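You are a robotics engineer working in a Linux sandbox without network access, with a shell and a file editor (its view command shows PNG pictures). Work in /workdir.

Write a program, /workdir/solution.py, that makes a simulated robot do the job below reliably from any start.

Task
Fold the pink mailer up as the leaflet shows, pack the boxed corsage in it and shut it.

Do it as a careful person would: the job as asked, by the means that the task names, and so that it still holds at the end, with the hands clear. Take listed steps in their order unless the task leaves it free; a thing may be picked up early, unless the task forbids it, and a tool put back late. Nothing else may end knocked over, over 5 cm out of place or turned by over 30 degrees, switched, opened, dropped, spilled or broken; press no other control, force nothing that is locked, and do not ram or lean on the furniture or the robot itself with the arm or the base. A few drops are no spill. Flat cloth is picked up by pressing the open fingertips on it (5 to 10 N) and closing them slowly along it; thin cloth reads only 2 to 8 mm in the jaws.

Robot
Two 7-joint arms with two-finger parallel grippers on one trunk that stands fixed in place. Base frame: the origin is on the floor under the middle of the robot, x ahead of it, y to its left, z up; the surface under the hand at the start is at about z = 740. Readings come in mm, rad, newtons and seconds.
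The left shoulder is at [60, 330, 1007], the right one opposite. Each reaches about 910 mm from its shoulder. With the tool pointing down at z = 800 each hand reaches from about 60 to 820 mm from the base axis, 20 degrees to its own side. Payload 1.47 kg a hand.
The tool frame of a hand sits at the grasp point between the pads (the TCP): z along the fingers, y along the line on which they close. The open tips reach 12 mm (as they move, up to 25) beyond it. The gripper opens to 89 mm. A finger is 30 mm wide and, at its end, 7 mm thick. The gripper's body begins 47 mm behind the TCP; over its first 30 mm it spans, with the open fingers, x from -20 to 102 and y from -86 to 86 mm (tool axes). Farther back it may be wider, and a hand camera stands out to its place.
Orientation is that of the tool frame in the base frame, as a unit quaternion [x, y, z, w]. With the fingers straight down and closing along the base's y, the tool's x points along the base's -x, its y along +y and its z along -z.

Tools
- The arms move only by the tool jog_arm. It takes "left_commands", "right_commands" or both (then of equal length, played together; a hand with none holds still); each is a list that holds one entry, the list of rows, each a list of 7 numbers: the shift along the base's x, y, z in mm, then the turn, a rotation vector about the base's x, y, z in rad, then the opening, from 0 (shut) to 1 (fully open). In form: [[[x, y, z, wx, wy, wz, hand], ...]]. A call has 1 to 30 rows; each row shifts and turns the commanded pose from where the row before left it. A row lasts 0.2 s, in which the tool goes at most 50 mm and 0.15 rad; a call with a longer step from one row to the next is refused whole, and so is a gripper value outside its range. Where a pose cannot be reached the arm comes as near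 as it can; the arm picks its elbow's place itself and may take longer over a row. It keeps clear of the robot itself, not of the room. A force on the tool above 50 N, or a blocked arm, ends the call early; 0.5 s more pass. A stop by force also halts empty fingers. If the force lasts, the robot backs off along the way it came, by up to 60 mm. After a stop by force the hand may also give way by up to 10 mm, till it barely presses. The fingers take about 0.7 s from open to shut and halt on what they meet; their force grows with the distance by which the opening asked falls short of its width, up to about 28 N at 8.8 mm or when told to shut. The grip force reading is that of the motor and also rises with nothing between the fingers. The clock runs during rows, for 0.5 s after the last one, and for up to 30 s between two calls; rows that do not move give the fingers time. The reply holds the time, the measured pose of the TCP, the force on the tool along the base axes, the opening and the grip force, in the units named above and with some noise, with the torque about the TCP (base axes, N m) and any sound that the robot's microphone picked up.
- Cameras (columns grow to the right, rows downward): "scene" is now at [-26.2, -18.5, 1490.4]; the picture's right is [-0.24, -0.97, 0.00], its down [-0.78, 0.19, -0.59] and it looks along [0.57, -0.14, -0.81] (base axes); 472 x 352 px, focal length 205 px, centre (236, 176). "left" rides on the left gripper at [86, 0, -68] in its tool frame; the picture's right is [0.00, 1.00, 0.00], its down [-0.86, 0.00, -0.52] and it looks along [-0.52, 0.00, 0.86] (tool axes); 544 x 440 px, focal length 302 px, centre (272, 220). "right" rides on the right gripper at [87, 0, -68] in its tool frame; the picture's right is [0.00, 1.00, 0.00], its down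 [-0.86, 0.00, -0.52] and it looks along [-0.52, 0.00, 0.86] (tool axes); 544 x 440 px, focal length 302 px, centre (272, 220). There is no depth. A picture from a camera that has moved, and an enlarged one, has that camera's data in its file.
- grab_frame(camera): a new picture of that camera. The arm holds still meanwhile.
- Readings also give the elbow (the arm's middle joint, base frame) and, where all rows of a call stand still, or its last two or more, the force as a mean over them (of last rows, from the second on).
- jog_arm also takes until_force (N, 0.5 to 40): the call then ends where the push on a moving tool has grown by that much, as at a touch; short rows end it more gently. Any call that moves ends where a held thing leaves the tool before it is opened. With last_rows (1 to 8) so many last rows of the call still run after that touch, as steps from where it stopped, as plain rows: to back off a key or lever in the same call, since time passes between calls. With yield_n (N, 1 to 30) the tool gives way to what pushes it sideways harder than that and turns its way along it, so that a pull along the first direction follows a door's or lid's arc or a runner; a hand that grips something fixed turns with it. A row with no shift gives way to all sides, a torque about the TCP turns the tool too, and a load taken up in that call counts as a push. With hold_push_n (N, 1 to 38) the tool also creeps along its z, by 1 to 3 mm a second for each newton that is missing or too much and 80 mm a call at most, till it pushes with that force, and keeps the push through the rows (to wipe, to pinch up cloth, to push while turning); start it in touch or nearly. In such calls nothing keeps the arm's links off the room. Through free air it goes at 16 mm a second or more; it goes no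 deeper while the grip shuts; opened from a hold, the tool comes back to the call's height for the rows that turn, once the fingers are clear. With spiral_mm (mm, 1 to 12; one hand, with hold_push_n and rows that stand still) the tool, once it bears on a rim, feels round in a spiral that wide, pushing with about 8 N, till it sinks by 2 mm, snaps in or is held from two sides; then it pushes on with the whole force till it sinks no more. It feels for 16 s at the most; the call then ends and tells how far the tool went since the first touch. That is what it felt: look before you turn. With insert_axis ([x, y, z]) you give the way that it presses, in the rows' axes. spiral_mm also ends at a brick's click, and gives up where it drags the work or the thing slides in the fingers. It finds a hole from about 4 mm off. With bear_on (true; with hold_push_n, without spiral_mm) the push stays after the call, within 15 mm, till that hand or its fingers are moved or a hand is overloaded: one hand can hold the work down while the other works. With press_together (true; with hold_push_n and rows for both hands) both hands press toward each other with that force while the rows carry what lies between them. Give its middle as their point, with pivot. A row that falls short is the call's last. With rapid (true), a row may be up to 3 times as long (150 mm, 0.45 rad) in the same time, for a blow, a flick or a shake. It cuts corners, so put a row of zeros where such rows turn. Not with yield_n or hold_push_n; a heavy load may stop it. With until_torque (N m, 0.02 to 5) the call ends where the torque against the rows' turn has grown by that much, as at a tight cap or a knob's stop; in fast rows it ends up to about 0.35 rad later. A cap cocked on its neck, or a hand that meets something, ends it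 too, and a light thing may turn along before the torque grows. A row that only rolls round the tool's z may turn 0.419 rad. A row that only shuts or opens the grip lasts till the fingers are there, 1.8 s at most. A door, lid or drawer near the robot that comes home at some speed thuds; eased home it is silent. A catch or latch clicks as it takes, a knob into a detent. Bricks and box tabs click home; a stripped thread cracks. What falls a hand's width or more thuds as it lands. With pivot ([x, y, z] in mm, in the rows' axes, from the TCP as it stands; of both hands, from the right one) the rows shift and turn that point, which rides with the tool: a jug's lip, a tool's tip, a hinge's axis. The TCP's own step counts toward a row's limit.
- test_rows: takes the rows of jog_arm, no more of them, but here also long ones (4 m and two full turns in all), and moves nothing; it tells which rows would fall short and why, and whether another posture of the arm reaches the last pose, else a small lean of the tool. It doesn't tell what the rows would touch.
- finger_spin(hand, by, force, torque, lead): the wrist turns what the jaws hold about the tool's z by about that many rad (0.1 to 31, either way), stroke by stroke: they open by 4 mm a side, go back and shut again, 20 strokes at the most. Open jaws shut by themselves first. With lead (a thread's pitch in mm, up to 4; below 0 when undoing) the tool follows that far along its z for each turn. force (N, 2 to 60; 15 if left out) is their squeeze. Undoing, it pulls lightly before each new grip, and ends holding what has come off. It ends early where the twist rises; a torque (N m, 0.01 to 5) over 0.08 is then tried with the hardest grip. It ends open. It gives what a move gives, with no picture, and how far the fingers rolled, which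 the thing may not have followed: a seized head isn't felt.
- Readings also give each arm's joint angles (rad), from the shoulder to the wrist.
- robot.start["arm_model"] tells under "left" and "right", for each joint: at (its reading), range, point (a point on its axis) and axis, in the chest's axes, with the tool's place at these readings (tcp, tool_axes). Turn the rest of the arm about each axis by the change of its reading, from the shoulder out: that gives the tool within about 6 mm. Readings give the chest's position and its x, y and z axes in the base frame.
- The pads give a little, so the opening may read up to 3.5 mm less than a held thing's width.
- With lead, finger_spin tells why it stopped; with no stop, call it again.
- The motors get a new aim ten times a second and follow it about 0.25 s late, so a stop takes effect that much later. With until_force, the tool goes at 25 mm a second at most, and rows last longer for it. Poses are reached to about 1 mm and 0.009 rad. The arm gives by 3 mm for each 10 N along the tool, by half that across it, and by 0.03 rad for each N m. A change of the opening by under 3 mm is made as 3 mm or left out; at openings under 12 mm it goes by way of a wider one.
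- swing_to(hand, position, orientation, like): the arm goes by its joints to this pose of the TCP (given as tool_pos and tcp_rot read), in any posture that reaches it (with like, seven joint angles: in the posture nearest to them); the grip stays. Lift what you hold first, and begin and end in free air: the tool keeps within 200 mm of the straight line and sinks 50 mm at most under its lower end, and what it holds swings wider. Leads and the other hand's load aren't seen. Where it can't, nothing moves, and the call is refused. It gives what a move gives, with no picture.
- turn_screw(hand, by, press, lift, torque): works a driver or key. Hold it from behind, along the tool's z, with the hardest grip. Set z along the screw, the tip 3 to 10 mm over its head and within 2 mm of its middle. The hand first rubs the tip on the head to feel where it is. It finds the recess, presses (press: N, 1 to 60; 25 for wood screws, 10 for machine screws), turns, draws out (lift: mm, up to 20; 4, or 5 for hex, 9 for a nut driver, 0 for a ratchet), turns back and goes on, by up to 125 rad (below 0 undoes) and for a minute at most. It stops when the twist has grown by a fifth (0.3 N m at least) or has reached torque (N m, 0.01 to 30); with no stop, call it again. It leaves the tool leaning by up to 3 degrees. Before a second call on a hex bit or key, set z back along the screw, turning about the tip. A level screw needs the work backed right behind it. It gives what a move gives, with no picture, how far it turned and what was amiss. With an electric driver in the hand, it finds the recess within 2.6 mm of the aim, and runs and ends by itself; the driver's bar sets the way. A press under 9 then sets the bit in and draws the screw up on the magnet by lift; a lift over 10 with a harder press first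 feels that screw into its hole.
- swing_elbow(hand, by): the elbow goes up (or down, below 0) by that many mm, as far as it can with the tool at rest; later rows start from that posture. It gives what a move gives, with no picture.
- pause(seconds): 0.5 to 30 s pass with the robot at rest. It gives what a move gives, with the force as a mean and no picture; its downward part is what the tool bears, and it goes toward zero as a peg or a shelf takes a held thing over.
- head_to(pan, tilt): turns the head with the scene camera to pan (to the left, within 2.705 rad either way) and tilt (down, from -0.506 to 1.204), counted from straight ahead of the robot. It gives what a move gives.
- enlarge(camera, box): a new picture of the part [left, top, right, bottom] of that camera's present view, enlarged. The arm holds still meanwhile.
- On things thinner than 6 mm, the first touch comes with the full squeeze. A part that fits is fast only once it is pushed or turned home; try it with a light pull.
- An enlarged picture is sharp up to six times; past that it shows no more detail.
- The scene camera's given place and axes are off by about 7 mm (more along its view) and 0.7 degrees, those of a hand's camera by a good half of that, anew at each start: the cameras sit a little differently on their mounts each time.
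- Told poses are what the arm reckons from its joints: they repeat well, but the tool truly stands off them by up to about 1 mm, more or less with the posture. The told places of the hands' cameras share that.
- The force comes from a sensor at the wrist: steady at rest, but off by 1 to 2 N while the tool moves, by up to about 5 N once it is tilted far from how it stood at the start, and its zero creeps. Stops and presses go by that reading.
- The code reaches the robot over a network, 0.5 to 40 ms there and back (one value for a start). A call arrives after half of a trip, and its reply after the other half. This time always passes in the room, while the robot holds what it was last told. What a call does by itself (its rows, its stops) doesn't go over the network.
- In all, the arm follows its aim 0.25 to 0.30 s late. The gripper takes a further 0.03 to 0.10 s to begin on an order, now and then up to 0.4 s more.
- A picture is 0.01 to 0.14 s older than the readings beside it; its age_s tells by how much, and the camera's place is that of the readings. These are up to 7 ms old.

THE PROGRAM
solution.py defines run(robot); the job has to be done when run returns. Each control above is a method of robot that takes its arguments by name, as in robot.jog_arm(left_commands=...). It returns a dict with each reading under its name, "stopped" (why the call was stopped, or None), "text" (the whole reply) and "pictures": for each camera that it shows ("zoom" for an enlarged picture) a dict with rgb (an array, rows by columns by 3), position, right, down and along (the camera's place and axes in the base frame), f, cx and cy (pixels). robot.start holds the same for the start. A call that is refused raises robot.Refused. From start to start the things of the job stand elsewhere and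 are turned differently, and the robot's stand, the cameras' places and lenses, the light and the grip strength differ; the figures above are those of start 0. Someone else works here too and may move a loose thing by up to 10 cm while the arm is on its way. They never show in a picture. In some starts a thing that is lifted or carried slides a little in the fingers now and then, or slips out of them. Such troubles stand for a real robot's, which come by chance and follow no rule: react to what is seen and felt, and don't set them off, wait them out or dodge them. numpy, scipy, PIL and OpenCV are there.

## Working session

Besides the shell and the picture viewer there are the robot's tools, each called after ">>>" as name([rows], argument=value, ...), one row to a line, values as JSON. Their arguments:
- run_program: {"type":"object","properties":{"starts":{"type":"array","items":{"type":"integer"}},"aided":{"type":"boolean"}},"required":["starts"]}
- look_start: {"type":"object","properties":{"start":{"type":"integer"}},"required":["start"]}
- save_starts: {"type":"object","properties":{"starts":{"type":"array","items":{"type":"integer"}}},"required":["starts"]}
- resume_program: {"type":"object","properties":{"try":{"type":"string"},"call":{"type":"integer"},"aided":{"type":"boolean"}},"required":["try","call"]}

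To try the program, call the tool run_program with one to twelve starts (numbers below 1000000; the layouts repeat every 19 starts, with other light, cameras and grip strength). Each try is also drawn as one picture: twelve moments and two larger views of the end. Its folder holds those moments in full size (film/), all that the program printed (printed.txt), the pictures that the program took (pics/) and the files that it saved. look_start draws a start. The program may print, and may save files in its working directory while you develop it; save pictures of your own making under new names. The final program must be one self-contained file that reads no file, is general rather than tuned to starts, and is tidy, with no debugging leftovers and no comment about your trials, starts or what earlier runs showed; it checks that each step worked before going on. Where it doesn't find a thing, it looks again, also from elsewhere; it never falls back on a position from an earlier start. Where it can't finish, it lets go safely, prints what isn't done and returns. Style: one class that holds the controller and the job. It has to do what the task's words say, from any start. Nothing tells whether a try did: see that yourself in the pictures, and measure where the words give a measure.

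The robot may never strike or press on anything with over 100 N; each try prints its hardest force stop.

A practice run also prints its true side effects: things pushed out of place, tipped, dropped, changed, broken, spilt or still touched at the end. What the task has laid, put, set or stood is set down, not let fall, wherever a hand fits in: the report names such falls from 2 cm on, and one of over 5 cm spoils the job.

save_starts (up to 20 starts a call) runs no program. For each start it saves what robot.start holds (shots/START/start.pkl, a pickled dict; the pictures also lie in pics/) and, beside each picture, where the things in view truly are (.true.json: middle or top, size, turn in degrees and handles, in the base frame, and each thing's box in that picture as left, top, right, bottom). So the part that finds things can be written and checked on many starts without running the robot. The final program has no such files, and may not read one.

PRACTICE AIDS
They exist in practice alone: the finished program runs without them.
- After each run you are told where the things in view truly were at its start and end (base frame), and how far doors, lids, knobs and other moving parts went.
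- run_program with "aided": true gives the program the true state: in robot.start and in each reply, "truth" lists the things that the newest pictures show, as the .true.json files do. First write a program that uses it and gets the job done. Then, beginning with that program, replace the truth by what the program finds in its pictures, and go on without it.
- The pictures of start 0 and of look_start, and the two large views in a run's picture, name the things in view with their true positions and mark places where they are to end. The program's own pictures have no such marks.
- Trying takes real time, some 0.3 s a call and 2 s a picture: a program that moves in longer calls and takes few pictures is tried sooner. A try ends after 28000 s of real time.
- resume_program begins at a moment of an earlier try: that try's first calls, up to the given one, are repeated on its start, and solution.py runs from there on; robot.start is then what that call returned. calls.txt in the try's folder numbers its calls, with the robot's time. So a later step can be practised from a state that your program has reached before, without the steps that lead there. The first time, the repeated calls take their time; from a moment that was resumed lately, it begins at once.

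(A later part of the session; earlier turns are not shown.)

```bash
cd /workdir && cat core.py
```

```text
import re

import cv2
import numpy as np
from scipy.spatial.transform import Rotation

LEFT, RIGHT = 1, -1
NAME = {LEFT: 'left', RIGHT: 'right'}
DOWN = np.diag([-1.0, 1.0, -1.0])
FULL = 89.0
ELBOW_ROOM = {LEFT: 700.0, RIGHT: 325.0}
ELBOW_IN = {LEFT: 390.0, RIGHT: 280.0}

CARD = 3.0
HALF_U, HALF_V = 56.5, 93.2
WALL = 59.0
EAR_V = 89.9
LID, TUCK, WING_V = 109.5, 53.0, 82.0
CORSAGE = (94.0, 54.0, 34.0)
HINGES = ['front wall', 'back wall', 'lid', 'tuck flap'] + [
    f'{side} {part}' for side in NAME.values() for part in ('front ear', 'back ear', 'outer wall', 'wall top', 'inner wall', 'lid wing')]


def vec(*x):
    return np.array(x, float)


def rot(axis, degrees):
    return Rotation.from_euler(axis, degrees, degrees=True).as_matrix()


def cos(degrees):
    return np.cos(np.radians(degrees))


def sin(degrees):
    return np.sin(np.radians(degrees))


def polar(degrees, radius, height=1.5):
    return radius * cos(degrees), height + radius * sin(degrees)


def hand(side, lean=0.0, yaw=0.0, pitch=0.0, swing=0.0):
    """Tool axes in the mailer's frame: fingers down, turned by yaw, then the wrist leant out to
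    its own side, pitched toward the robot and swung round the vertical toward the robot."""
    return rot('z', side * swing) @ rot('y', -pitch) @ rot('x', -side * lean) @ rot('z', side * yaw) @ DOWN


def on_lid(angle, along, v=0.0, inward=0.0):
    """A point in the frame of the lid, which stands this many degrees forward of upright."""
    return vec(HALF_U + 0.5, v, WALL + 1.5) + rot('y', -angle) @ vec(-inward, 0, along)


def on_tuck(angle, fold, along, v=0.0, inward=0.0):
    return on_lid(angle, LID, v) + rot('y', -angle - fold) @ vec(-inward, 0, along)


def reach(width):
    """How far the fingertips stand beyond the TCP at this opening."""
    return np.sqrt(55.0 ** 2 - (width / 2 - 9) ** 2) - 30


class Trouble(Exception):
    """A step that could not be finished."""


class MailerJob:
    def __init__(self, robot):
        self.robot = robot
        self.reading = robot.start
        self.aim, self.width, self.strain, self.holds = {}, {}, {}, {}
        for side in NAME:
            self.aim[side] = self.measured(side)
            self.width[side] = float(self.reading[NAME[side] + '_opening'])
        self.origin, self.axes = vec(0, 0, 740), np.eye(3)
        self.fold = dict.fromkeys(HINGES, 0.0)
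        self.clicks = self.overloads = 0

    # ------------------------------------------------------------------ motion

    def call(self, tool, **arguments):
        reply = getattr(self.robot, tool)(**arguments)
        self.clicks += reply['text'].count('click')
        if 'left_tool_pos' in reply:
            self.reading = reply
        return reply

    def measured(self, side):
        name = NAME[side]
        return vec(*self.reading[name + '_tool_pos']), Rotation.from_quat(self.reading[name + '_tcp_rot']).as_matrix()

    def force(self, side):
        return self.axes.T @ vec(*self.reading[NAME[side] + '_contact_force'])

    @property
    def heading(self):
        return np.degrees(np.arctan2(self.axes[1, 0], self.axes[0, 0]))

    def world(self, point):
        return self.origin + np.asarray(point, float) @ self.axes.T

    def local(self, point):
        return (np.asarray(point, float) - self.origin) @ self.axes

    def tip(self, side):
        position, axes = self.measured(side)
        return self.local(position + axes[:, 2] * reach(self.reading[NAME[side] + '_opening']))

    def at(self, point, axes, width=0.0, toward=None):
        """The way point that puts the middle between the fingertips on a point of the mailer's frame,
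        or, with toward, the inner edge of the fingertip that lies in that direction."""
        offset = vec(0, 0, reach(width))
        if toward is not None:
            offset[1] = width / 2 * np.sign(axes[:, 1] @ toward)
        return self.world(point - axes @ offset), self.axes @ axes, width

    @staticmethod
    def divide(start, way, step, turn):
        """Way points so close together that each is one row."""
        (position, axes), points = start, []
        for goal, goal_axes, width in way:
            spin = Rotation.from_matrix(goal_axes @ axes.T).as_rotvec()
            count = max(1, int(np.ceil(max(np.linalg.norm(goal - position) / step, np.linalg.norm(spin) / turn))))
            points += [(position + (goal - position) * part, Rotation.from_rotvec(spin * part).as_matrix() @ axes, width)
                       for part in np.arange(1, count + 1) / count]
            position, axes = goal, goal_axes
        return points

    def rows(self, side, points):
        rows = []
        for position, axes, width in points:
            spin = Rotation.from_matrix(axes @ self.aim[side][1].T).as_rotvec()
            rows.append([*map(float, position - self.aim[side][0]), *map(float, spin), float(np.clip(width / FULL, 0, 1))])
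            self.aim[side], self.width[side] = (position, axes), width
        return rows

    def move(self, ways, step=45.0, turn=0.145, **options):
        """Plays lists of way points (position, axes, opening), one list for each hand that moves.
        Gives the reason if the hands were stopped by what they met."""
        while True:
            ways = {side: self.divide(self.aim[side], way, step, turn) for side, way in ways.items()}
            count = max(map(len, ways.values()))
            ways = {side: way + way[-1:] * (count - len(way)) for side, way in ways.items()}
            commands = {NAME[side] + '_commands': [self.rows(side, way[:30])] for side, way in ways.items()}
            stopped, done = self.call('jog_arm', **commands, **options)['stopped'], 30
            for side in ways:
                if stopped or options or np.linalg.norm(self.measured(side)[0] - self.aim[side][0]) > 8 + np.linalg.norm(self.force(side)):
                    self.settle(side)
            if stopped:
                where = re.search(r'row (\d+) \((\w+) hand', stopped)
                if 'limit' in stopped:
                    self.renew_holds()
                if not where or where[2] in map(NAME.get, ways) and 'left the tool' not in stopped:
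                    return stopped
                done = int(where[1])
            if done >= count:
                return None
            ways = {side: way[done:] for side, way in ways.items()}

    def go(self, side, *way, **options):
        return self.move({side: list(way)}, **options)

    def here(self, side, shift=(0, 0, 0), width=None):
        position, axes = self.aim[side]
        return position + self.axes @ vec(*shift), axes, self.width[side] if width is None else width

    def settle(self, side):
        self.aim[side] = self.measured(side)

    def wait(self, seconds):
        self.call('pause', seconds=seconds)

    # ------------------------------------------------------------------ arm postures

    def chain(self, side, joints):
        """Tool position, tool axes, joint places and joint axes for many postures at once."""
        model = self.robot.start['arm_model'][NAME[side]]
        points = np.array(model['point']) + self.robot.start['chest position']
        turn, shift = np.broadcast_to(np.eye(3), (len(joints), 3, 3)), np.zeros((len(joints), 3))
        places, axes = [], []
        for point, axis, angle in zip(points, np.array(model['axis']), (joints - model['at']).T):
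            places.append(turn @ point + shift)
            axes.append(turn @ axis)
            turn = turn @ Rotation.from_rotvec(np.outer(angle, axis)).as_matrix()
            shift = places[-1] - turn @ point
        tool = turn @ (np.array(model['tcp']) + self.robot.start['chest position']) + shift
        return tool, turn @ np.array(model['tool_axes']).T, np.stack(places, 1), np.stack(axes, 1)

    def approach(self, side, joints, position, axes, elbow_y=None):
        """One least-motion step of many postures toward a tool pose; also gives the error and the joint places."""
        tool, tool_axes, places, joint_axes = self.chain(side, joints)
        jacobian = np.concatenate([np.cross(joint_axes, tool[:, None] - places) / 1000, joint_axes], 2)
        error = np.hstack([(position - tool) / 1000, Rotation.from_matrix(axes @ tool_axes.transpose(0, 2, 1)).as_rotvec()])
        if elbow_y is not None:
            lever = np.cross(joint_axes, places[:, 3:4] - places)[:, :, 1:2] / 1000
            lever[:, 3:] = 0
            jacobian = np.concatenate([jacobian, lever], 2)
            error = np.hstack([error, (elbow_y - places[:, 3, 1])[:, None] / 1000])
        square = jacobian.transpose(0, 2, 1) @ jacobian + 1e-4 * np.eye(error.shape[1])
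        step = (jacobian @ np.linalg.solve(square, error[:, :, None]))[:, :, 0]
        step /= np.maximum(1, np.abs(step).max(1, keepdims=True) / 0.6)
        return joints + step, np.linalg.norm(error, axis=1), places

    def cramp(self, side, joints, places):
        """How near postures are to a joint's end, the other arm or the room beside the shoulder; 1 is too near."""
        limits = np.array(self.robot.start['arm_model'][NAME[side]]['range'])
        room = np.degrees(np.minimum(joints - limits[:, 0], limits[:, 1] - joints))
        room[:, 3] = np.minimum(room[:, 3] + 8, np.degrees(joints[:, 3]) - 20)
        outside = side * places[:, 3:5, 1].T - np.array([[ELBOW_ROOM[side]], [ELBOW_ROOM[side] + 25]])
        return np.maximum.reduce([(30 - room.min(1)) / 20, (outside.max(0) + 50) / 50, (ELBOW_IN[side] - side * places[:, 3, 1]) / 200])

    def strain_of(self, side, joints, start, way):
        """The worst cramp or haste of the joints that each posture leads to along a way."""
        worst = np.zeros(len(joints))
        for position, axes, _ in self.divide(start, way, 45.0, 0.145):
            before = joints
            for _ in range(2):
                joints, _, places = self.approach(side, joints, position, axes)
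            worst = np.maximum.reduce([worst, self.cramp(side, joints, places), np.abs(joints - before).max(1) / 0.36])
        return worst

    def postures(self, side, position, axes):
        """Postures all round the elbow's circle that put the tool in this pose."""
        seeds = np.radians([[q1, q2, q3, 130, q5, q6, 0] for q1, q2, q3 in ((35, -5, 0), (-30, 20, 60), (90, 20, -60), (90, -30, -90))
                            for q5, q6 in ((-30, 55), (80, 50), (-90, 50), (-90, -50))])
        elbows = side * np.arange(100, min(ELBOW_ROOM[side], 600), 27)
        joints = np.tile(seeds, (len(elbows), 1))
        for _ in range(30):
            joints, error, _ = self.approach(side, joints, position, axes, np.repeat(elbows, len(seeds)))
        joints = (joints[error < 0.003] + np.pi) % (2 * np.pi) - np.pi
        return joints[np.unique(joints.round(1), axis=0, return_index=True)[1]]

    def enter(self, side, way):
        """Goes to the first point of a way through free air, in a posture that can follow the rest."""
        now = vec(*self.reading[NAME[side] + '_joint angles'])
        staying = self.strain_of(side, now[None], self.aim[side], way)[0]
        joints = self.postures(side, *way[0][:2]) if staying > 0.75 else []
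        if len(joints):
            strain = self.strain_of(side, joints, way[0][:2], way)
            detour = np.zeros(len(joints))
            room = max(ELBOW_ROOM[side], *side * self.chain(side, now[None])[2][0, 3:5, 1])
            for part in np.linspace(0.1, 0.9, 9):
                tool, _, places, _ = self.chain(side, now + (joints - now) * part)
                astray = tool - (1 - part) * self.aim[side][0] - part * way[0][0]
                detour = np.maximum.reduce([detour, (np.linalg.norm(astray, axis=1) - 50) / 100, (-astray[:, 2] - 15) / 30,
                                            (side * places[:, 3:5, 1].T - room).max(0) / 20])
            cost = np.maximum(strain, 0.5) + 0.02 * np.abs(joints - now).sum(1) + 0.3 * (joints[:, 5] < 0) + detour
            for best in np.argsort(cost)[:min(4, sum(cost < staying))]:
                self.note(f'plan {NAME[side]} stay {staying:.2f} best {strain[best]:.2f}+{detour[best]:.2f} {np.degrees(joints[best]).round()}')
                try:
                    self.call('swing_to', hand=NAME[side], position=way[0][0].tolist(), like=joints[best].tolist(),
                              orientation=Rotation.from_matrix(way[0][1]).as_quat().tolist())
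                except self.robot.Refused as why:
                    self.note(f'plan refused {why}')
                    continue
                self.settle(side)
                break
        self.go(side, way[0])

    # ------------------------------------------------------------------ holding

    def hold(self, side, u, v, push=20.0, lean=35.0, yaw=0.0, pull=0.0):
        """Bears on the card with the shut fingers while the other hand works."""
        axes = hand(side, lean, yaw)

        def over(height, out=0.0):
            return self.at(vec(u, side * (v + out), CARD + 7 * sin(lean) + height), axes)

        self.enter(side, [over(130, 50), over(60, 5), over(1), over(68), over(143, 90)])
        self.look(side)
        self.go(side, over(60, 5), over(12), over(1))
        self.bear(side, push, vec(-0.12 * push - pull, side * 0.04 * push, 0))
        self.note('hold', side)

    def bear(self, side, push, shift, sink=0.0):
        """Presses down and stays so; shift makes up for the way in which the arm gives sideways."""
        press = dict(hold_push_n=push, bear_on=True, insert_axis=[0, 0, -1])
        touch, idle, overloads = self.here(side), self.force(side), self.overloads
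        load = [self.here(side, shift * across - vec(0, 0, sink * min(1, 2 * down) + (1 + 0.22 * push) * down))
                for across, down in ((0, 0.15), (0.15, 0.35), (0.4, 0.6), (0.7, 0.85), (0.9, 1), (1, 1))]
        self.go(side, *load, step=4)
        self.go(side, *[self.here(side)] * 5, **press)
        ease = (self.force(side) - idle) * vec(0.55, 0.55, 0)
        if np.linalg.norm(ease) > 2:
            self.go(side, *[self.here(side, ease * part) for part in (0.5, 1, 1)], **press)
        else:
            ease *= 0
        self.holds[side], self.strain[side] = (touch, push, shift, sink), shift + ease - vec(0, 0, 0.38 * push)
        if self.overloads > overloads:
            self.renew_hold(side)

    def renew_hold(self, side):
        touch, *press = self.holds.pop(side)
        self.settle(side)
        self.go(side, touch, touch, step=5)
        self.bear(side, *press)
        self.note('hold renewed', side)

    def renew_holds(self):
        """An overload of either hand ends every push that was left on."""
        self.overloads += 1
        if self.overloads > 12:
            raise Trouble('the hands are overloaded again and again')
        for side in list(self.holds):
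            self.renew_hold(side)

    def ease(self, side, rise=12.0):
        """Takes the push off a hand that bears down."""
        position, axes = self.measured(side)
        self.holds.pop(side, None)
        self.aim[side] = position + self.axes @ self.strain.pop(side, vec(0, 0, 0)), axes
< truncated lines 313-565 >
....look(side)
        way = self.rolling(side)
        self.go(side, *way[:-4])
        self.note('rolled', side)
        if first:
            self.bear(-side, 23, vec(-1.5, -side * 5, 0), 14)
        self.go(side, *way[-4:])
        self.go(side, *self.seating(side), *[self.seat(side, 28, 31, 0)] * 18)
        self.note('pinched', side, -side)
        if first:
            self.ease(-side, 1.5)
        if self.reading[NAME[side] + '_opening'] > 15:
            raise Trouble(f'the {NAME[side]} inner wall is jammed')

    def lean_on(self, side, load, most, width=None):
        """Moves a hand that is in touch toward feeling this force, sinking by no more than most."""
        miss = load - self.force(side)
        sink = np.clip(0.3 * miss[2], -3, most)
        shift = vec(-0.3 * sink, side * 0.5 * sink, -sink) - np.clip(0.3 * miss, -2, 2) * vec(1, 1, 0)
        return self.go(side, *[self.here(side, shift * part, width) for part in (0.5, 0.9, 1)], step=5)

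    def latch(self, side):
        """Presses the top of a pinched wall down with the palm, while the inner finger works its tabs into their slots."""
        idle, heard = self.force(side), self.clicks
        middle = self.tip(side)[1]

        def pad(z, roll, width):
            return self.at(vec(28, middle - side * 4.5, z), rot('x', side * roll) @ hand(side, pitch=36), width, vec(0, -side, 0))

        self.go(side, *[pad(31, 0, 13)] * 2, pad(31, 5, 19), *[pad(31, 10, 25)] * 2, pad(20, 10, 25), step=4)
        self.lean_on(side, idle + vec(0, -side * 2, 18), 5)
        self.fine('palm', side)
        for push, out, most, width in ((18, 3, 3, 18), (28, 4, 4, 18), (30, 3, 3, 18), (32, 0, 2, 13), (33, 0, 2, 27),
                                       (34, 0, 2, 13), (36, 0, 2, 27), (37, 0, 2, 13), (38, 0, 2, 27)):
            stopped = self.lean_on(side, idle + vec(0, -side * out, push), most, width)
            self.fine(f'push {push}', side)
            if stopped or self.clicks > heard:
                break
        for _ in range(5 * (self.clicks > heard)):
            stopped = self.lean_on(side, idle + vec(0, -side * 2, 33), 2.5, 20)
            self.fine('home', side)
            if stopped or self.force(side)[2] > idle[2] + 26:
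                break
        self.go(side, pad(27, 10, 25), pad(31, 5, 19), pad(31, 0, 13), *[self.seat(side, 28, 31, 0, out=side * middle - EAR_V)] * 5)
        self.note(f'latched {self.clicks - heard}', side, -side)
        return self.clicks > heard

    def side_wall(self, side, first):
        self.side_up(side)
        if first:
            self.pinch_ears(-side)
        self.side_over(side, first)
        if not any(self.latch(side) for _ in range(3)):
            raise Trouble(f'the tabs of the {NAME[side]} wall are not in their slots')
        self.fold.update({NAME[side] + part: 90.0 for part in (' outer wall', ' wall top', ' inner wall', ' front ear', ' back ear')})
        self.go(side, *[self.here(side, width=30)] * 2, self.clasp(side, 33, 22), self.clasp(side, 10, 22), *[self.clasp(side, 10, 0)] * 5)

    def clasp(self, side, z, width, out=0.0):
        """The jaws astride the middle of a finished side wall."""
        return self.at(vec(-12, side * (EAR_V + out), z), hand(side, pitch=18), width)

    def carry(self, side, x, y):
        """Slides the mailer to another place by the wall that this hand pinches."""
        shift = (vec(x, y, self.origin[2]) - self.origin) @ self.axes
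        self.go(side, *[self.here(side, shift * part) for part in (0.1, 0.3, 0.5, 0.7, 0.9, 1, 1)])
        self.origin = self.world(shift)

    def keep(self, side):
        """Holds the mailer down by the wall that this hand pinches."""
        self.bear(side, 20, vec(-2, side * 3, 0))

    def take_wall(self, side):
        self.enter(side, [self.clasp(side, 110, 40, 60), self.clasp(side, 70, 40), self.clasp(side, 10, 26),
                          self.clasp(side, 85, 30), self.clasp(side, 110, 30, 90)])
        self.look(side)
        self.go(side, self.clasp(side, 75, 40), self.clasp(side, 40, 26), self.clasp(side, 10, 26), *[self.clasp(side, 10, 0)] * 5)
        self.keep(side)

    def leave_wall(self, side):
        self.ease(side, 0.5)
        self.go(side, *[self.here(side, width=30)] * 2, self.clasp(side, 85, 30), self.clasp(side, 110, 30, 90))

    # ------------------------------------------------------------------ lid

    @property
    def lid(self):
        """How far the lid stands forward of upright."""
        return self.fold['lid'] + self.fold['back wall'] - 90

    def lid_back(self, side):
        """Bends the lid back, out of the way of the second side wall."""
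        def tip(angle, gap=0.0):
            point = vec(HALF_U + 85 * sin(angle) - (8 + gap) * cos(angle), side * 40, 60.5 + 85 * cos(angle) + (8 + gap) * sin(angle))
            return self.at(point, hand(side, 8, pitch=36 - angle / 4))

        def entry():
            return self.at(vec(-10, side * 150, 170), hand(side, 8, pitch=20))

        def bend():
            return [tip(-5, 25), *[tip(angle) for angle in (-5, 8, 22, 36, 48, 48, 48, 25)], tip(0, 20), entry()]

        self.enter(side, [entry(), *bend()])
        self.look(side, 'lid')
        for _ in range(3):
            self.go(side, *bend())
            self.look(side, 'lid')
            self.note('lid back', side)
            if self.lid < -9:
                return
        raise Trouble('the lid stands in the way of the side wall')

    def tuck(self, side):
        """Pinches the tuck and creases it by tilting the hand one way while it takes the lid the other way."""
        def pose(angle, fold, width, along=14.0, v=35.0):
            return self.at(on_tuck(angle, fold, along, side * v), hand(side, 12, 90, angle + fold), width)

        def fold():
            lid, tuck = self.lid, self.fold['tuck flap']
            way = [pose(lid, tuck, 50, 20, 120), pose(lid, tuck, 50), *[pose(lid, tuck, 0)] * 5]
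            return way + [pose(lid + (-58 - lid) * part, tuck + (112 - tuck) * part, 0) for part in np.linspace(0, 1, 9)]

        def leave():
            return [pose(-45, 85, 0), pose(-32, 60, 0), *[pose(-32, 60, 40)] * 3, pose(-32, 60, 40, 30, 160)]

        self.enter(side, [pose(-15, 0, 60, 20, 170), *fold(), *leave()])
        self.look(side, 'lid', 'tuck flap')
        self.fold_until(side, 'tuck flap', 40, fold, leave, 0.5)

    def wing(self, side):
        """Sweeps a wing round with the shut fingers; the lid gives way meanwhile, first forward and then back."""
        def tip(angle, radius=37.0, gap=0.0, load=1.0):
            v = WING_V + radius * cos(angle) + (1.5 + gap) * sin(angle) + 3
            inward = radius * sin(angle) - (1.5 + gap) * cos(angle) - 7 * np.clip(3 * cos(angle), -1, 1)
            point = on_lid(self.lid + 13 * load * cos(angle), 54, side * v, inward)
            return self.at(point, hand(side, 78, 90, self.lid))

        def fold():
            return [tip(0, 85, 18, 0), tip(0, 37, 14, 0)] + [tip(angle) for angle in (*range(0, 147, 15), 152, 152)]

        def leave():
            return [tip(130), tip(105), tip(80, load=0), tip(50, 50, 10, 0), tip(20, 110, 0, 0)]

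        self.enter(side, [tip(20, 110, 10, 0), *fold(), *leave(), self.clasp(side, 130, 0, 100)])
        self.look(side, 'lid')
        self.fold_until(side, NAME[side] + ' lid wing', 78, fold, leave, 7)

    def steady(self, side):
        """Holds the mailer down by the top of a side wall, from outside, clear of the lid."""
        axes = hand(side, lean=62)

        def over(height, out=0.0):
            return self.at(vec(-5, side * (88 + out), WALL + 3.5 + 7 * sin(62) + height), axes)

        self.enter(side, [over(50, 100), over(1), over(70), over(140, 90)])
        self.look(side)
        self.go(side, over(15, 5), over(6), over(1))
        self.bear(side, 15, vec(-1.5, side * 1.0, 0))

    def shut(self, side):
        """Draws the lid down with the far finger and steers the tuck in behind the front wall with the near one."""
        def hook(angle, along, pitch, width=FULL, gap=0.0):
            return self.at(on_lid(angle, along, side * 15, -1.5 - gap), hand(side, 0, 90, pitch), width, vec(1, 0, 0))

        def die(angle, fold, along, down):
            far, near = on_lid(angle, along, 0, -1.5), on_tuck(angle, fold, down, 0, -1.5)
            chord = far - near
            return hook(angle, along, np.degrees(np.arctan2(chord[2], chord[0])), np.linalg.norm(chord))

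        def press(height):
            return self.at(vec(-35, side * 15, WALL + 3 + height), hand(side, 5, 90))

        def draw():
            return [hook(self.lid, 140, -8, gap=8), hook(self.lid, 97, -8, gap=8)] + [
                hook(angle, np.interp(angle, (10, 50), (97, 84)), np.interp(angle, (20, 50), (-8, -26)))
                for angle in range(-20, 51, 10) if angle > self.lid]

        def steer():
            return [die(50, 35, 76, 44), die(50, 50, 70, 42), die(51, 70, 70, 42), die(52, 85, 70, 42), die(53, 100, 70, 42),
                    die(54, 114, 70, 42), die(58, 114, 70, 41), die(62, 112, 70, 38), die(67, 108, 70, 32)]

        def close():
            return [die(70, 95, 70, 24), hook(73, 70, 0, 52), hook(76, 72, -14, 40), hook(82, 76, -14, 30), hook(88, 80, -12, 24),
                    press(4), press(3)]

        def leave():
            return [press(30), self.at(vec(-20, side * 160, 170), hand(side, 10, 90))]

        self.enter(side, [hook(-25, 180, -5, gap=-10), *draw(), *steer(), *close(), *leave()])
        self.look(side, 'lid')
        self.go(side, *draw())
        self.note('drawn', side, -side)
        self.go(side, *steer())
        self.note('steered', side, -side)
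        self.go(side, *close())
        self.note('closed', side, -side)
        self.go(side, press(-5), step=2, until_force=5)
        self.note('home', side, -side)
        self.let_up(-side)
        self.wait(6)
        self.go(side, *leave())
        self.look(side, 'lid')
        self.note('shut')
        if self.lid < 82:
            raise Trouble('the lid does not stay shut')

    # ------------------------------------------------------------------ corsage

    def over_floor(self, side, height, u=-7.0, v=0.0, width=0.0):
        """The hand that holds the corsage, squared to the mailer."""
        position, axes, _ = self.at(vec(u, side * v, height), hand(side, yaw=90), CORSAGE[1])
        return position, axes, width

    def pick(self, side, place, angle):
        """Takes the corsage by its long sides and brings it over the mailer; tells whether it is still held."""
        def over(height, width):
            return vec(*place[:2], place[2] + height + reach(min(width, CORSAGE[1]))), rot('z', angle) @ DOWN, width

        def bring():
            return [over(35, 0)] + [self.over_floor(side, *point) for point in ((40, -20, 200), (92, -52, 165), (92, -52), (92,))]

        packed = self.within(place, HALF_U, HALF_V)
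        wide = 66 if packed else 80
        if not packed:
            self.enter(side, [over(150, wide), over(19, wide), *bring(), self.over_floor(side, 28), self.over_floor(side, 130, -45)])
            place, angle = self.find_corsage(side)
        self.go(side, over(110, wide), over(60, wide), over(19, wide), *[over(19, 0)] * 5)
        self.note('corsage held', side)
        if self.holds_corsage(side):
            self.go(side, *[over(35, 0)] if packed else bring())
        if not self.holds_corsage(side):
            self.go(side, *[self.here(side, width=wide)] * 2, self.here(side, (0, 0, 130 - self.tip(side)[2]), wide))
            return False
        return True

    def holds_corsage(self, side):
        return abs(self.reading[NAME[side] + '_opening'] - CORSAGE[1]) < 6

    def within(self, place, u, v):
        return all(np.abs(self.local(place)[:2]) < (u, v))

    def set_down(self, side):
        """Lowers the corsage onto the middle of the floor, wherever it has slid to in the fingers."""
        place, _ = self.find_corsage(side, held=True)
        v = np.clip(side * (self.tip(side) - self.local(place))[1], -30, 30)
        self.go(side, self.over_floor(side, self.tip(side)[2], v=v))
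        self.go(side, self.over_floor(side, 10, v=v), step=3, until_force=4)
        self.note(f'corsage down {v:.1f}', side)
        if self.tip(side)[2] > 45:
            raise Trouble('the corsage does not go into the mailer')
        self.go(side, *[self.here(side, width=62)] * 3, self.over_floor(side, 85, v=v, width=62), self.over_floor(side, 130, -45, width=62))

    def pack(self, side):
        place, angle = self.find_corsage()
        for _ in range(5):
            if self.pick(side, place, angle):
                self.set_down(side)
            place, angle = self.find_corsage(side)
            self.note(f'corsage at {self.local(place)} {angle:.0f}')
            if self.within(place, 17, 16):
                return
        raise Trouble('the corsage is not in the mailer')

    # ------------------------------------------------------------------ the job

    def park(self, side):
        y = max(self.world((60, 0, 0))[1] + side * 300, -265)
        self.enter(side, [(vec(430, y, self.origin[2] + 250), hand(side, yaw=50), FULL)])

    def views(self, side):
        """Pictures of the flat blank from one hand, turned three ways."""
        way = []
        for yaw, u, height in ((35, 60, 240), (135, 60, 240), (85, -20, 170)):
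            axes = hand(side, yaw=yaw)
            place = self.world((u, 0, height)) + axes[:, 0] * 60 + vec(0, side * 30, 0)
            way.append((np.clip(place, (330, 50 if side == LEFT else -200, 0), (520, 400 if side == LEFT else 150, 2000)), axes, FULL))
        self.enter(side, way)
        pictures = []
        for point in way:
            self.go(side, point)
            pictures.append(self.picture(NAME[side]))
        self.park(side)
        return pictures

    def do_job(self):
        x = self.survey() + 132
        self.drag(x, np.interp(x, (385, 467), (185, 20)))
        self.hold(LEFT, 22, 30, 35, pull=3)
        self.front_wall(RIGHT)
        self.back_wall(RIGHT)
        self.let_up(LEFT)
        self.hold(LEFT, 0, 135, 20, 40)
        self.back_over(RIGHT)
        self.let_up(LEFT)

        self.tow(RIGHT, 430, 210)
        self.hold(RIGHT, -14, 142, 20, 0, 85)
        self.ears(LEFT)
        self.straddle(LEFT)
        self.let_up(RIGHT)
        self.ears(RIGHT)

        self.side_wall(RIGHT, first=True)
        self.free_ears(LEFT)
        self.carry(RIGHT, 415, 138)
        self.keep(RIGHT)
        self.lid_back(LEFT)
        self.side_wall(LEFT, first=False)
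        self.keep(LEFT)
        self.leave_wall(RIGHT)

        self.tuck(RIGHT)
        self.wing(RIGHT)
        self.take_wall(RIGHT)
        self.leave_wall(LEFT)
        self.wing(LEFT)
        self.leave_wall(RIGHT)

        self.pack(RIGHT)
        self.steady(LEFT)
        self.shut(RIGHT)
```

```bash
cd /workdir && sed -n 312,566p core.py
```

```text
        self.aim[side] = position + self.axes @ self.strain.pop(side, vec(0, 0, 0)), axes
        self.go(side, *[(point, axes, self.width[side]) for point in
                        ((position + self.aim[side][0]) / 2, position, position + vec(0, 0, rise))])
        self.settle(side)

    def let_up(self, side):
        self.ease(side)
        self.go(side, self.here(side, (0, 0, 55)), self.here(side, (0, side * 90, 130)))

    def drag(self, x, y):
        """Slides the blank to a place and squares it, held lightly by the ends of its back ears between the two hands."""
        def beside(side, gap, height, part=0.0):
            turn = rot('z', self.heading * (1 - part))
            spot = self.origin + (goal - self.origin) * part + turn @ vec(80, side * (158 + gap), floor[side] + height + reach(0))
            return spot, turn @ hand(side, yaw=90), 0.0

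        def slide(side, gap):
            count = int(max(abs(self.heading) / 3, np.linalg.norm(goal - self.origin) / 11)) + 1
            return [beside(side, gap, 1.4, part) for part in (*np.linspace(0, 1, count + 1), 1)]

        goal, floor = vec(x, y, self.origin[2]), dict.fromkeys(NAME, 0.0)
        for side in NAME:
            self.enter(side, [beside(side, 8, 170), *slide(side, 0), beside(side, 8, 170, 1)])
        self.look(RIGHT)
        for _ in range(4):
            self.move({side: [beside(side, 7, 170), beside(side, 7, 30), beside(side, 7, 4)] for side in NAME})
            idle = {side: self.force(side) for side in NAME}
            for side in NAME:
                self.go(side, beside(side, 7, -4), step=1, until_force=2)
                floor[side] = np.clip(self.tip(side)[2], -2, 2)
            self.move({side: [beside(side, 7, 2.5), beside(side, 2, 1.4)] for side in NAME}, step=3)
            for gap in (-2, -3, -4):
                self.move({side: [beside(side, gap, 1.4)] * 2 for side in NAME}, step=2)
                self.note(f'squeeze {gap} floor {floor[LEFT]:.1f} {floor[RIGHT]:.1f}', LEFT, RIGHT)
                if sum(side * (self.force(side) - idle[side])[1] for side in NAME) > 3:
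                    break
            self.move({side: slide(side, gap) for side in NAME})
            self.note('dragged', LEFT, RIGHT)
            self.origin, self.axes = goal, np.eye(3)
            self.move({side: [self.here(side, (0, side * 8, up)) for up in (1, 8, 170)] for side in NAME})
            self.look(RIGHT)
            self.note(f'drag miss {self.origin - goal} {self.heading:.1f}')
            if np.linalg.norm(goal - self.origin) < 8 and abs(self.heading) < 3:
                return
        raise Trouble('the blank could not be laid straight')

    # ------------------------------------------------------------------ front wall, back wall and ears

    def flick(self, side, hinge, edge, outward, yaw, lead, path, then, width=FULL):
        """Raises a flap that lies flat: a pad presses on its edge and takes it up by friction.
        The path gives the edge's way as shifts from where it lies; then is the way that the hand takes next."""
        outward = vec(*outward, 0)
        axes = Rotation.from_rotvec(1.05 * CARD / width * np.cross([0, 0, 1], outward)).as_matrix() @ hand(side, yaw=yaw)
        radius = path[-1] @ path[-1] / (-2 * path[-1] @ outward)

        def pad(out, shift=(0, 0, 0)):
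            return self.at(vec(*edge, 0) + outward * out + shift, axes, width, outward)

        def raised():
            self.look(side, hinge)
            return radius * sin(min(self.fold[hinge], 90)) > 13

        self.enter(side, [pad(7, (0, 0, 130)), pad(7), pad(-lead, path[-1]), pad(15, path[-1] * vec(0, 0, 1)), *then])
        for more in (0, 1.5, 3, 4.5):
            if raised():
                return
            self.go(side, pad(7, (0, 0, 12)), pad(7, (0, 0, 4)))
            self.go(side, pad(7, (0, 0, -4)), step=1, until_force=2)
            floor = vec(0, 0, self.measured(side)[0][2] - pad(7)[0][2])
            dip = vec(0, 0, -0.8 - 0.3 * lead * max(outward[0], 0))
            way = [pad(-(lead + more) * part, floor + dip * part) for part in (0, 0.5, 1, 1)]
            way += [pad(-lead - more, floor + shift) for shift in (dip + vec(0, 0, 1.5), *path)]
            self.go(side, *way)
            self.note(f'flicked {floor[2]:.1f}', side)
            self.go(side, pad(15, path[-1]), pad(15, path[-1] * vec(0, 0, 1)))
        if not raised():
            raise Trouble(f'the {hinge} could not be raised')

    def fold_until(self, side, hinge, least, fold, leave, dwell):
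        """Takes a flap beyond its place, holds it there till the crease sets and looks whether it stays."""
        for _ in range(3):
            self.go(side, *fold())
            self.note(hinge + ' over', side, -side)
            self.wait(dwell)
            self.go(side, *leave())
            self.look(side, hinge)
            self.note(hinge + ' done')
            if self.fold[hinge] >= least:
                return
        raise Trouble(f'the {hinge} does not stay folded')

    def front_wall(self, side):
        front = vec(-1, 0, 0)

        def pad(angle, radius):
            axes = hand(side, yaw=90, pitch=np.interp(angle, (40, 90), (15, 3)), lean=np.interp(angle, (70, 120), (0, 24)))
            point = vec(-HALF_U - radius * cos(angle) - 1.5 * sin(angle), side * np.interp(angle, (30, 90), (35, 55)),
                        1.5 + radius * sin(angle) - 1.5 * cos(angle) + 15 * abs(axes[2, 0]))
            return self.at(point, axes, FULL, front)

        def fold():
            return [pad(25, 82), pad(4, 68)] + [pad(angle, np.interp(angle, (5, 45), (54, 46))) for angle in range(5, 146, 10)]

        def leave():
            return [*fold()[-2:7:-1], pad(70, 130)]

        path = [vec(58 * (1 - cos(angle)) - ease, 0, 58 * sin(angle)) for angle, ease in ((6, 0), (18, 0), (32, 1), (46, 2), (58, 3))]
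        away = self.at(vec(-20, side * 130, 140), hand(side, yaw=95), FULL)
        self.flick(side, 'front wall', (-HALF_U - WALL, side * 35), front[:2], 90, 10.5, path, [*fold(), *leave(), away])
        self.fold_until(side, 'front wall', 70, fold, leave, 7)
        self.go(side, away)

    def back_wall(self, side):
        """Lifts the lid by a wing, and the back wall with it, as far as the holding hand leaves room."""
        def pad(angle, radius):
            axes = hand(side, yaw=95, pitch=np.interp(angle, (30, 70), (-10, 0)))
            return self.at(vec(HALF_U + radius * cos(angle), side * 108, radius * sin(angle)), axes, FULL, vec(1, 0, 0))

        def fold():
            return [pad(25, 172), pad(2, 168)] + [pad(angle, np.interp(angle, (2, 20, 60), (156, 147, 136)))
                                                  for angle in (2, 5, 10, *range(20, 61, 10), 72)]

        def leave():
            return [pad(55, 138), pad(40, 150), pad(30, 200), pad(45, 270)]

        path = [vec(-156 * (1 - cos(angle)), 0, 156 * sin(angle)) for angle in (2, 7, 15, 24, 33, 42)]
        self.flick(side, 'back wall', (211.0, side * 107.3), (0.97, side * 0.242), 104, 6.0, path, fold() + leave())
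        self.fold_until(side, 'back wall', 26, fold, leave, 2)

    def back_over(self, side):
        def pad(angle, out=0.0, up=0.0):
            inward = max(angle, 90)
            point = vec(HALF_U + 221 * cos(angle) - 20 * cos(inward) + out, side * np.interp(angle, (30, 90), (45, 10)),
                        221 * sin(angle) - 20 * sin(inward) + up)
            return self.at(point, hand(side, np.interp(angle, (30, 100), (14, 0)), 90), FULL, vec(1, 0, 0))

        def fold():
            first = np.clip(self.fold['back wall'] - 5, 22, 70)
            return [pad(first, 12, 60), pad(first, 10)] + [pad(angle) for angle in range(30, 151, 10) if angle > first]

        def leave():
            return [pad(angle) for angle in range(140, 69, -10)] + [pad(70, 0, 65)]

        away = self.at(vec(0, side * 200, 240), hand(side, yaw=90))
        self.enter(side, [pad(27, 5, 90), *fold(), *leave(), away])
        self.look(side, 'back wall')
        self.fold_until(side, 'back wall', 70, fold, leave, 7)
        self.go(side, away)

    def tow(self, side, x, y):
        """Slides the blank to another place by its front wall."""
        def astride(z, width):
            lean = 90 - self.fold['front wall']
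            return self.at(vec(-HALF_U - z * sin(lean), side * 45, z), hand(side, yaw=90, pitch=lean), width)

        shift = vec(x, y, self.origin[2]) - self.origin
        position, axes, _ = astride(35, 0)
        self.go(-side, self.here(-side, (0, max(shift[1], 0), 0)))
        self.enter(side, [astride(140, 40), astride(35, 40), (position + shift, axes, 0), (position + shift + vec(0, 0, 105), axes, 40)])
        self.look(side, 'front wall')
        for _ in range(3):
            if np.linalg.norm(self.origin[:2] - (x, y)) < 15:
                return
            self.go(side, astride(85, 40), astride(35, 40), *[astride(35, 0)] * 4)
            self.carry(side, x, y)
            self.go(side, *[self.here(side, width=40)] * 2, astride(140, 40))
            self.look(side, 'front wall')
            self.note('towed', side)
        raise Trouble('the blank could not be moved')

    def ears(self, side):
        """Sweeps both ears of one side round with the shut fingers."""
        def tip(end, angle, radius=None, gap=0.0, rise=0.0):
            axes = hand(side, lean=50, swing=12 if end > 0 else -14 + 4 * side)
            corners = np.array([[x, y, 0] for x in (-15, 15) for y in (-7, 7)]) @ axes.T
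            along, push = vec(-end * sin(angle), side * cos(angle), 0), vec(-end * cos(angle), -side * sin(angle), 0)
            point = vec(end * 58.0, side * EAR_V, 16 + rise) + along * (radius or 39 - 10 * sin(2 * angle))
            return self.at(point - push * (1.5 + gap + max(corners @ push)), axes)

        def fold(end):
            return [tip(end, 0, 85, 20, 35), tip(end, 0, 36, 20)] + [tip(end, angle) for angle in (*range(0, 157, 15), 162, 162, 162)]

        def leave(end):
            return [tip(end, angle) for angle in (140, 120, 100, 80, 60)] + [tip(end, 20, 100, 0, 35), entry()]

        def entry():
            return self.at(vec(0, side * 190, 105), hand(side, lean=42))

        self.enter(side, [entry(), *fold(-1), *leave(-1), *fold(1), *leave(1)])
        self.look(side)
        for end, name in ((-1, 'front'), (1, 'back')):
            self.fold_until(side, f'{NAME[side]} {name} ear', 72, lambda: fold(end), lambda: leave(end), 6.5)

    def jaws(self, side, z, width, out=0.0):
        """The hand over the middle of a side wall."""
        return self.at(vec(0, side * (EAR_V + out), z), hand(side), width)

    def straddle(self, side):
        """Holds the blank down with a finger on either side of two folded ears."""
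        self.enter(side, [self.jaws(side, 150, 56, 70), self.jaws(side, 80, 56, 5), self.jaws(side, 6, 56, 5), self.jaws(side, 130, 30, 70)])
        self.look(side)
        self.go(side, self.jaws(side, 80, 56, 5), self.jaws(side, 16, 56, 5), self.jaws(side, 6, 56, 5))
        self.bear(side, 25, vec(-2, side * 5, 0))

    def pinch_ears(self, side):
        self.ease(side)
        self.go(side, self.jaws(side, 22, 56, 4), self.jaws(side, 22, 20, 2), *[self.jaws(side, 22, 0)] * 2)
        self.note('gripped', side)

    def free_ears(self, side):
        self.ease(side)
        self.go(side, *[self.here(side, width=30)] * 2, self.jaws(side, 85, 30), self.jaws(side, 130, 30, 70))

    # ------------------------------------------------------------------ side walls

    def finger(self, side, x, z, lean, width, which):
        """Puts the outer (1) or inner (-1) fingertip x outside a side wall's crease and z above the table."""
        return self.at(vec(-8, side * (HALF_V + x), z + 2), hand(side, lean, pitch=12), width, vec(0, side * which, 0))

    def side_up(self, side):
        """Raises a side wall and creases it."""
        def fold():
            way = [self.finger(side, *polar(angle, radius), 10, 45, 1) for angle, radius in
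                   ((14, 140), (2, 134), (2, 123), (3, 116), (8, 112), (18, 108), (31, 104), (45, 100), (60, 98), (75, 96), (90, 94))]
            return way + [self.finger(side, *polar(angle, 38, 60.7), 12, 45, 1) for angle in (110, 130, 145)]

        def leave():
            return [*fold()[-2:7:-1], self.finger(side, 90, 115, 12, 45, 1), self.finger(side, 115, 125, 12, 0, -1)]

        path = [vec(0, -side * 60 * (1 - cos(angle)), 60 * sin(angle)) for angle in (6, 18, 34, 50, 66)]
        self.flick(side, NAME[side] + ' inner wall', (-24, side * 216.5), (0, side), 0, 6.5, path, fold() + leave(), 64)
        self.fold_until(side, NAME[side] + ' outer wall', 22, fold, leave, 0.5)

    def rolling(self, side):
        """The shut fingers tip the inner wall over; then they open and go down astride the outer wall."""
        points = [(*polar(35, 115), 0), *[(*polar(angle, 90), 0) for angle in (42, 55, 70, 85, 95)]]
        points += [(*polar(angle, 34, 60.7), width) for angle, width in
                   ((120, 0), (135, 0), (135, 17), (135, 34), (135, 34), (150, 34), (165, 34), (180, 34))]
        way = [self.finger(side, x + 7, z, 12, width, -1) for x, z, width in points]
        return way + [self.finger(side, x, z, lean, 34, 1) for x, z, lean in ((4, 48, 8), (2.5, 38, 3), (2, 28, 0))]

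    def seat(self, side, u, z, width, pitch=36, out=0.0):
        """The jaws astride a side wall, pitched so far that the palm can reach its top."""
        return self.at(vec(u, side * (EAR_V + out), z), hand(side, pitch=pitch), width)

    def seating(self, side):
        return [self.seat(side, 8, 31, 34, 24, -12)] + [self.seat(side, 28, 31, width, out=out) for width, out in
                                                        ((34, -12), (28, -8), (20, -4), (14, -2))]

    def side_over(self, side, first):
        """Rolls the inner wall over the ears and pinches it against the outer wall."""
        self.enter(side, [self.finger(side, 115, 125, 12, 0, -1), *self.rolling(side), *self.seating(side),
                          self.clasp(side, 10, 0), self.clasp(side, 85, 0), self.clasp(side, 110, 0, 90)])
        self.look(side)
        way = self.rolling(side)
```

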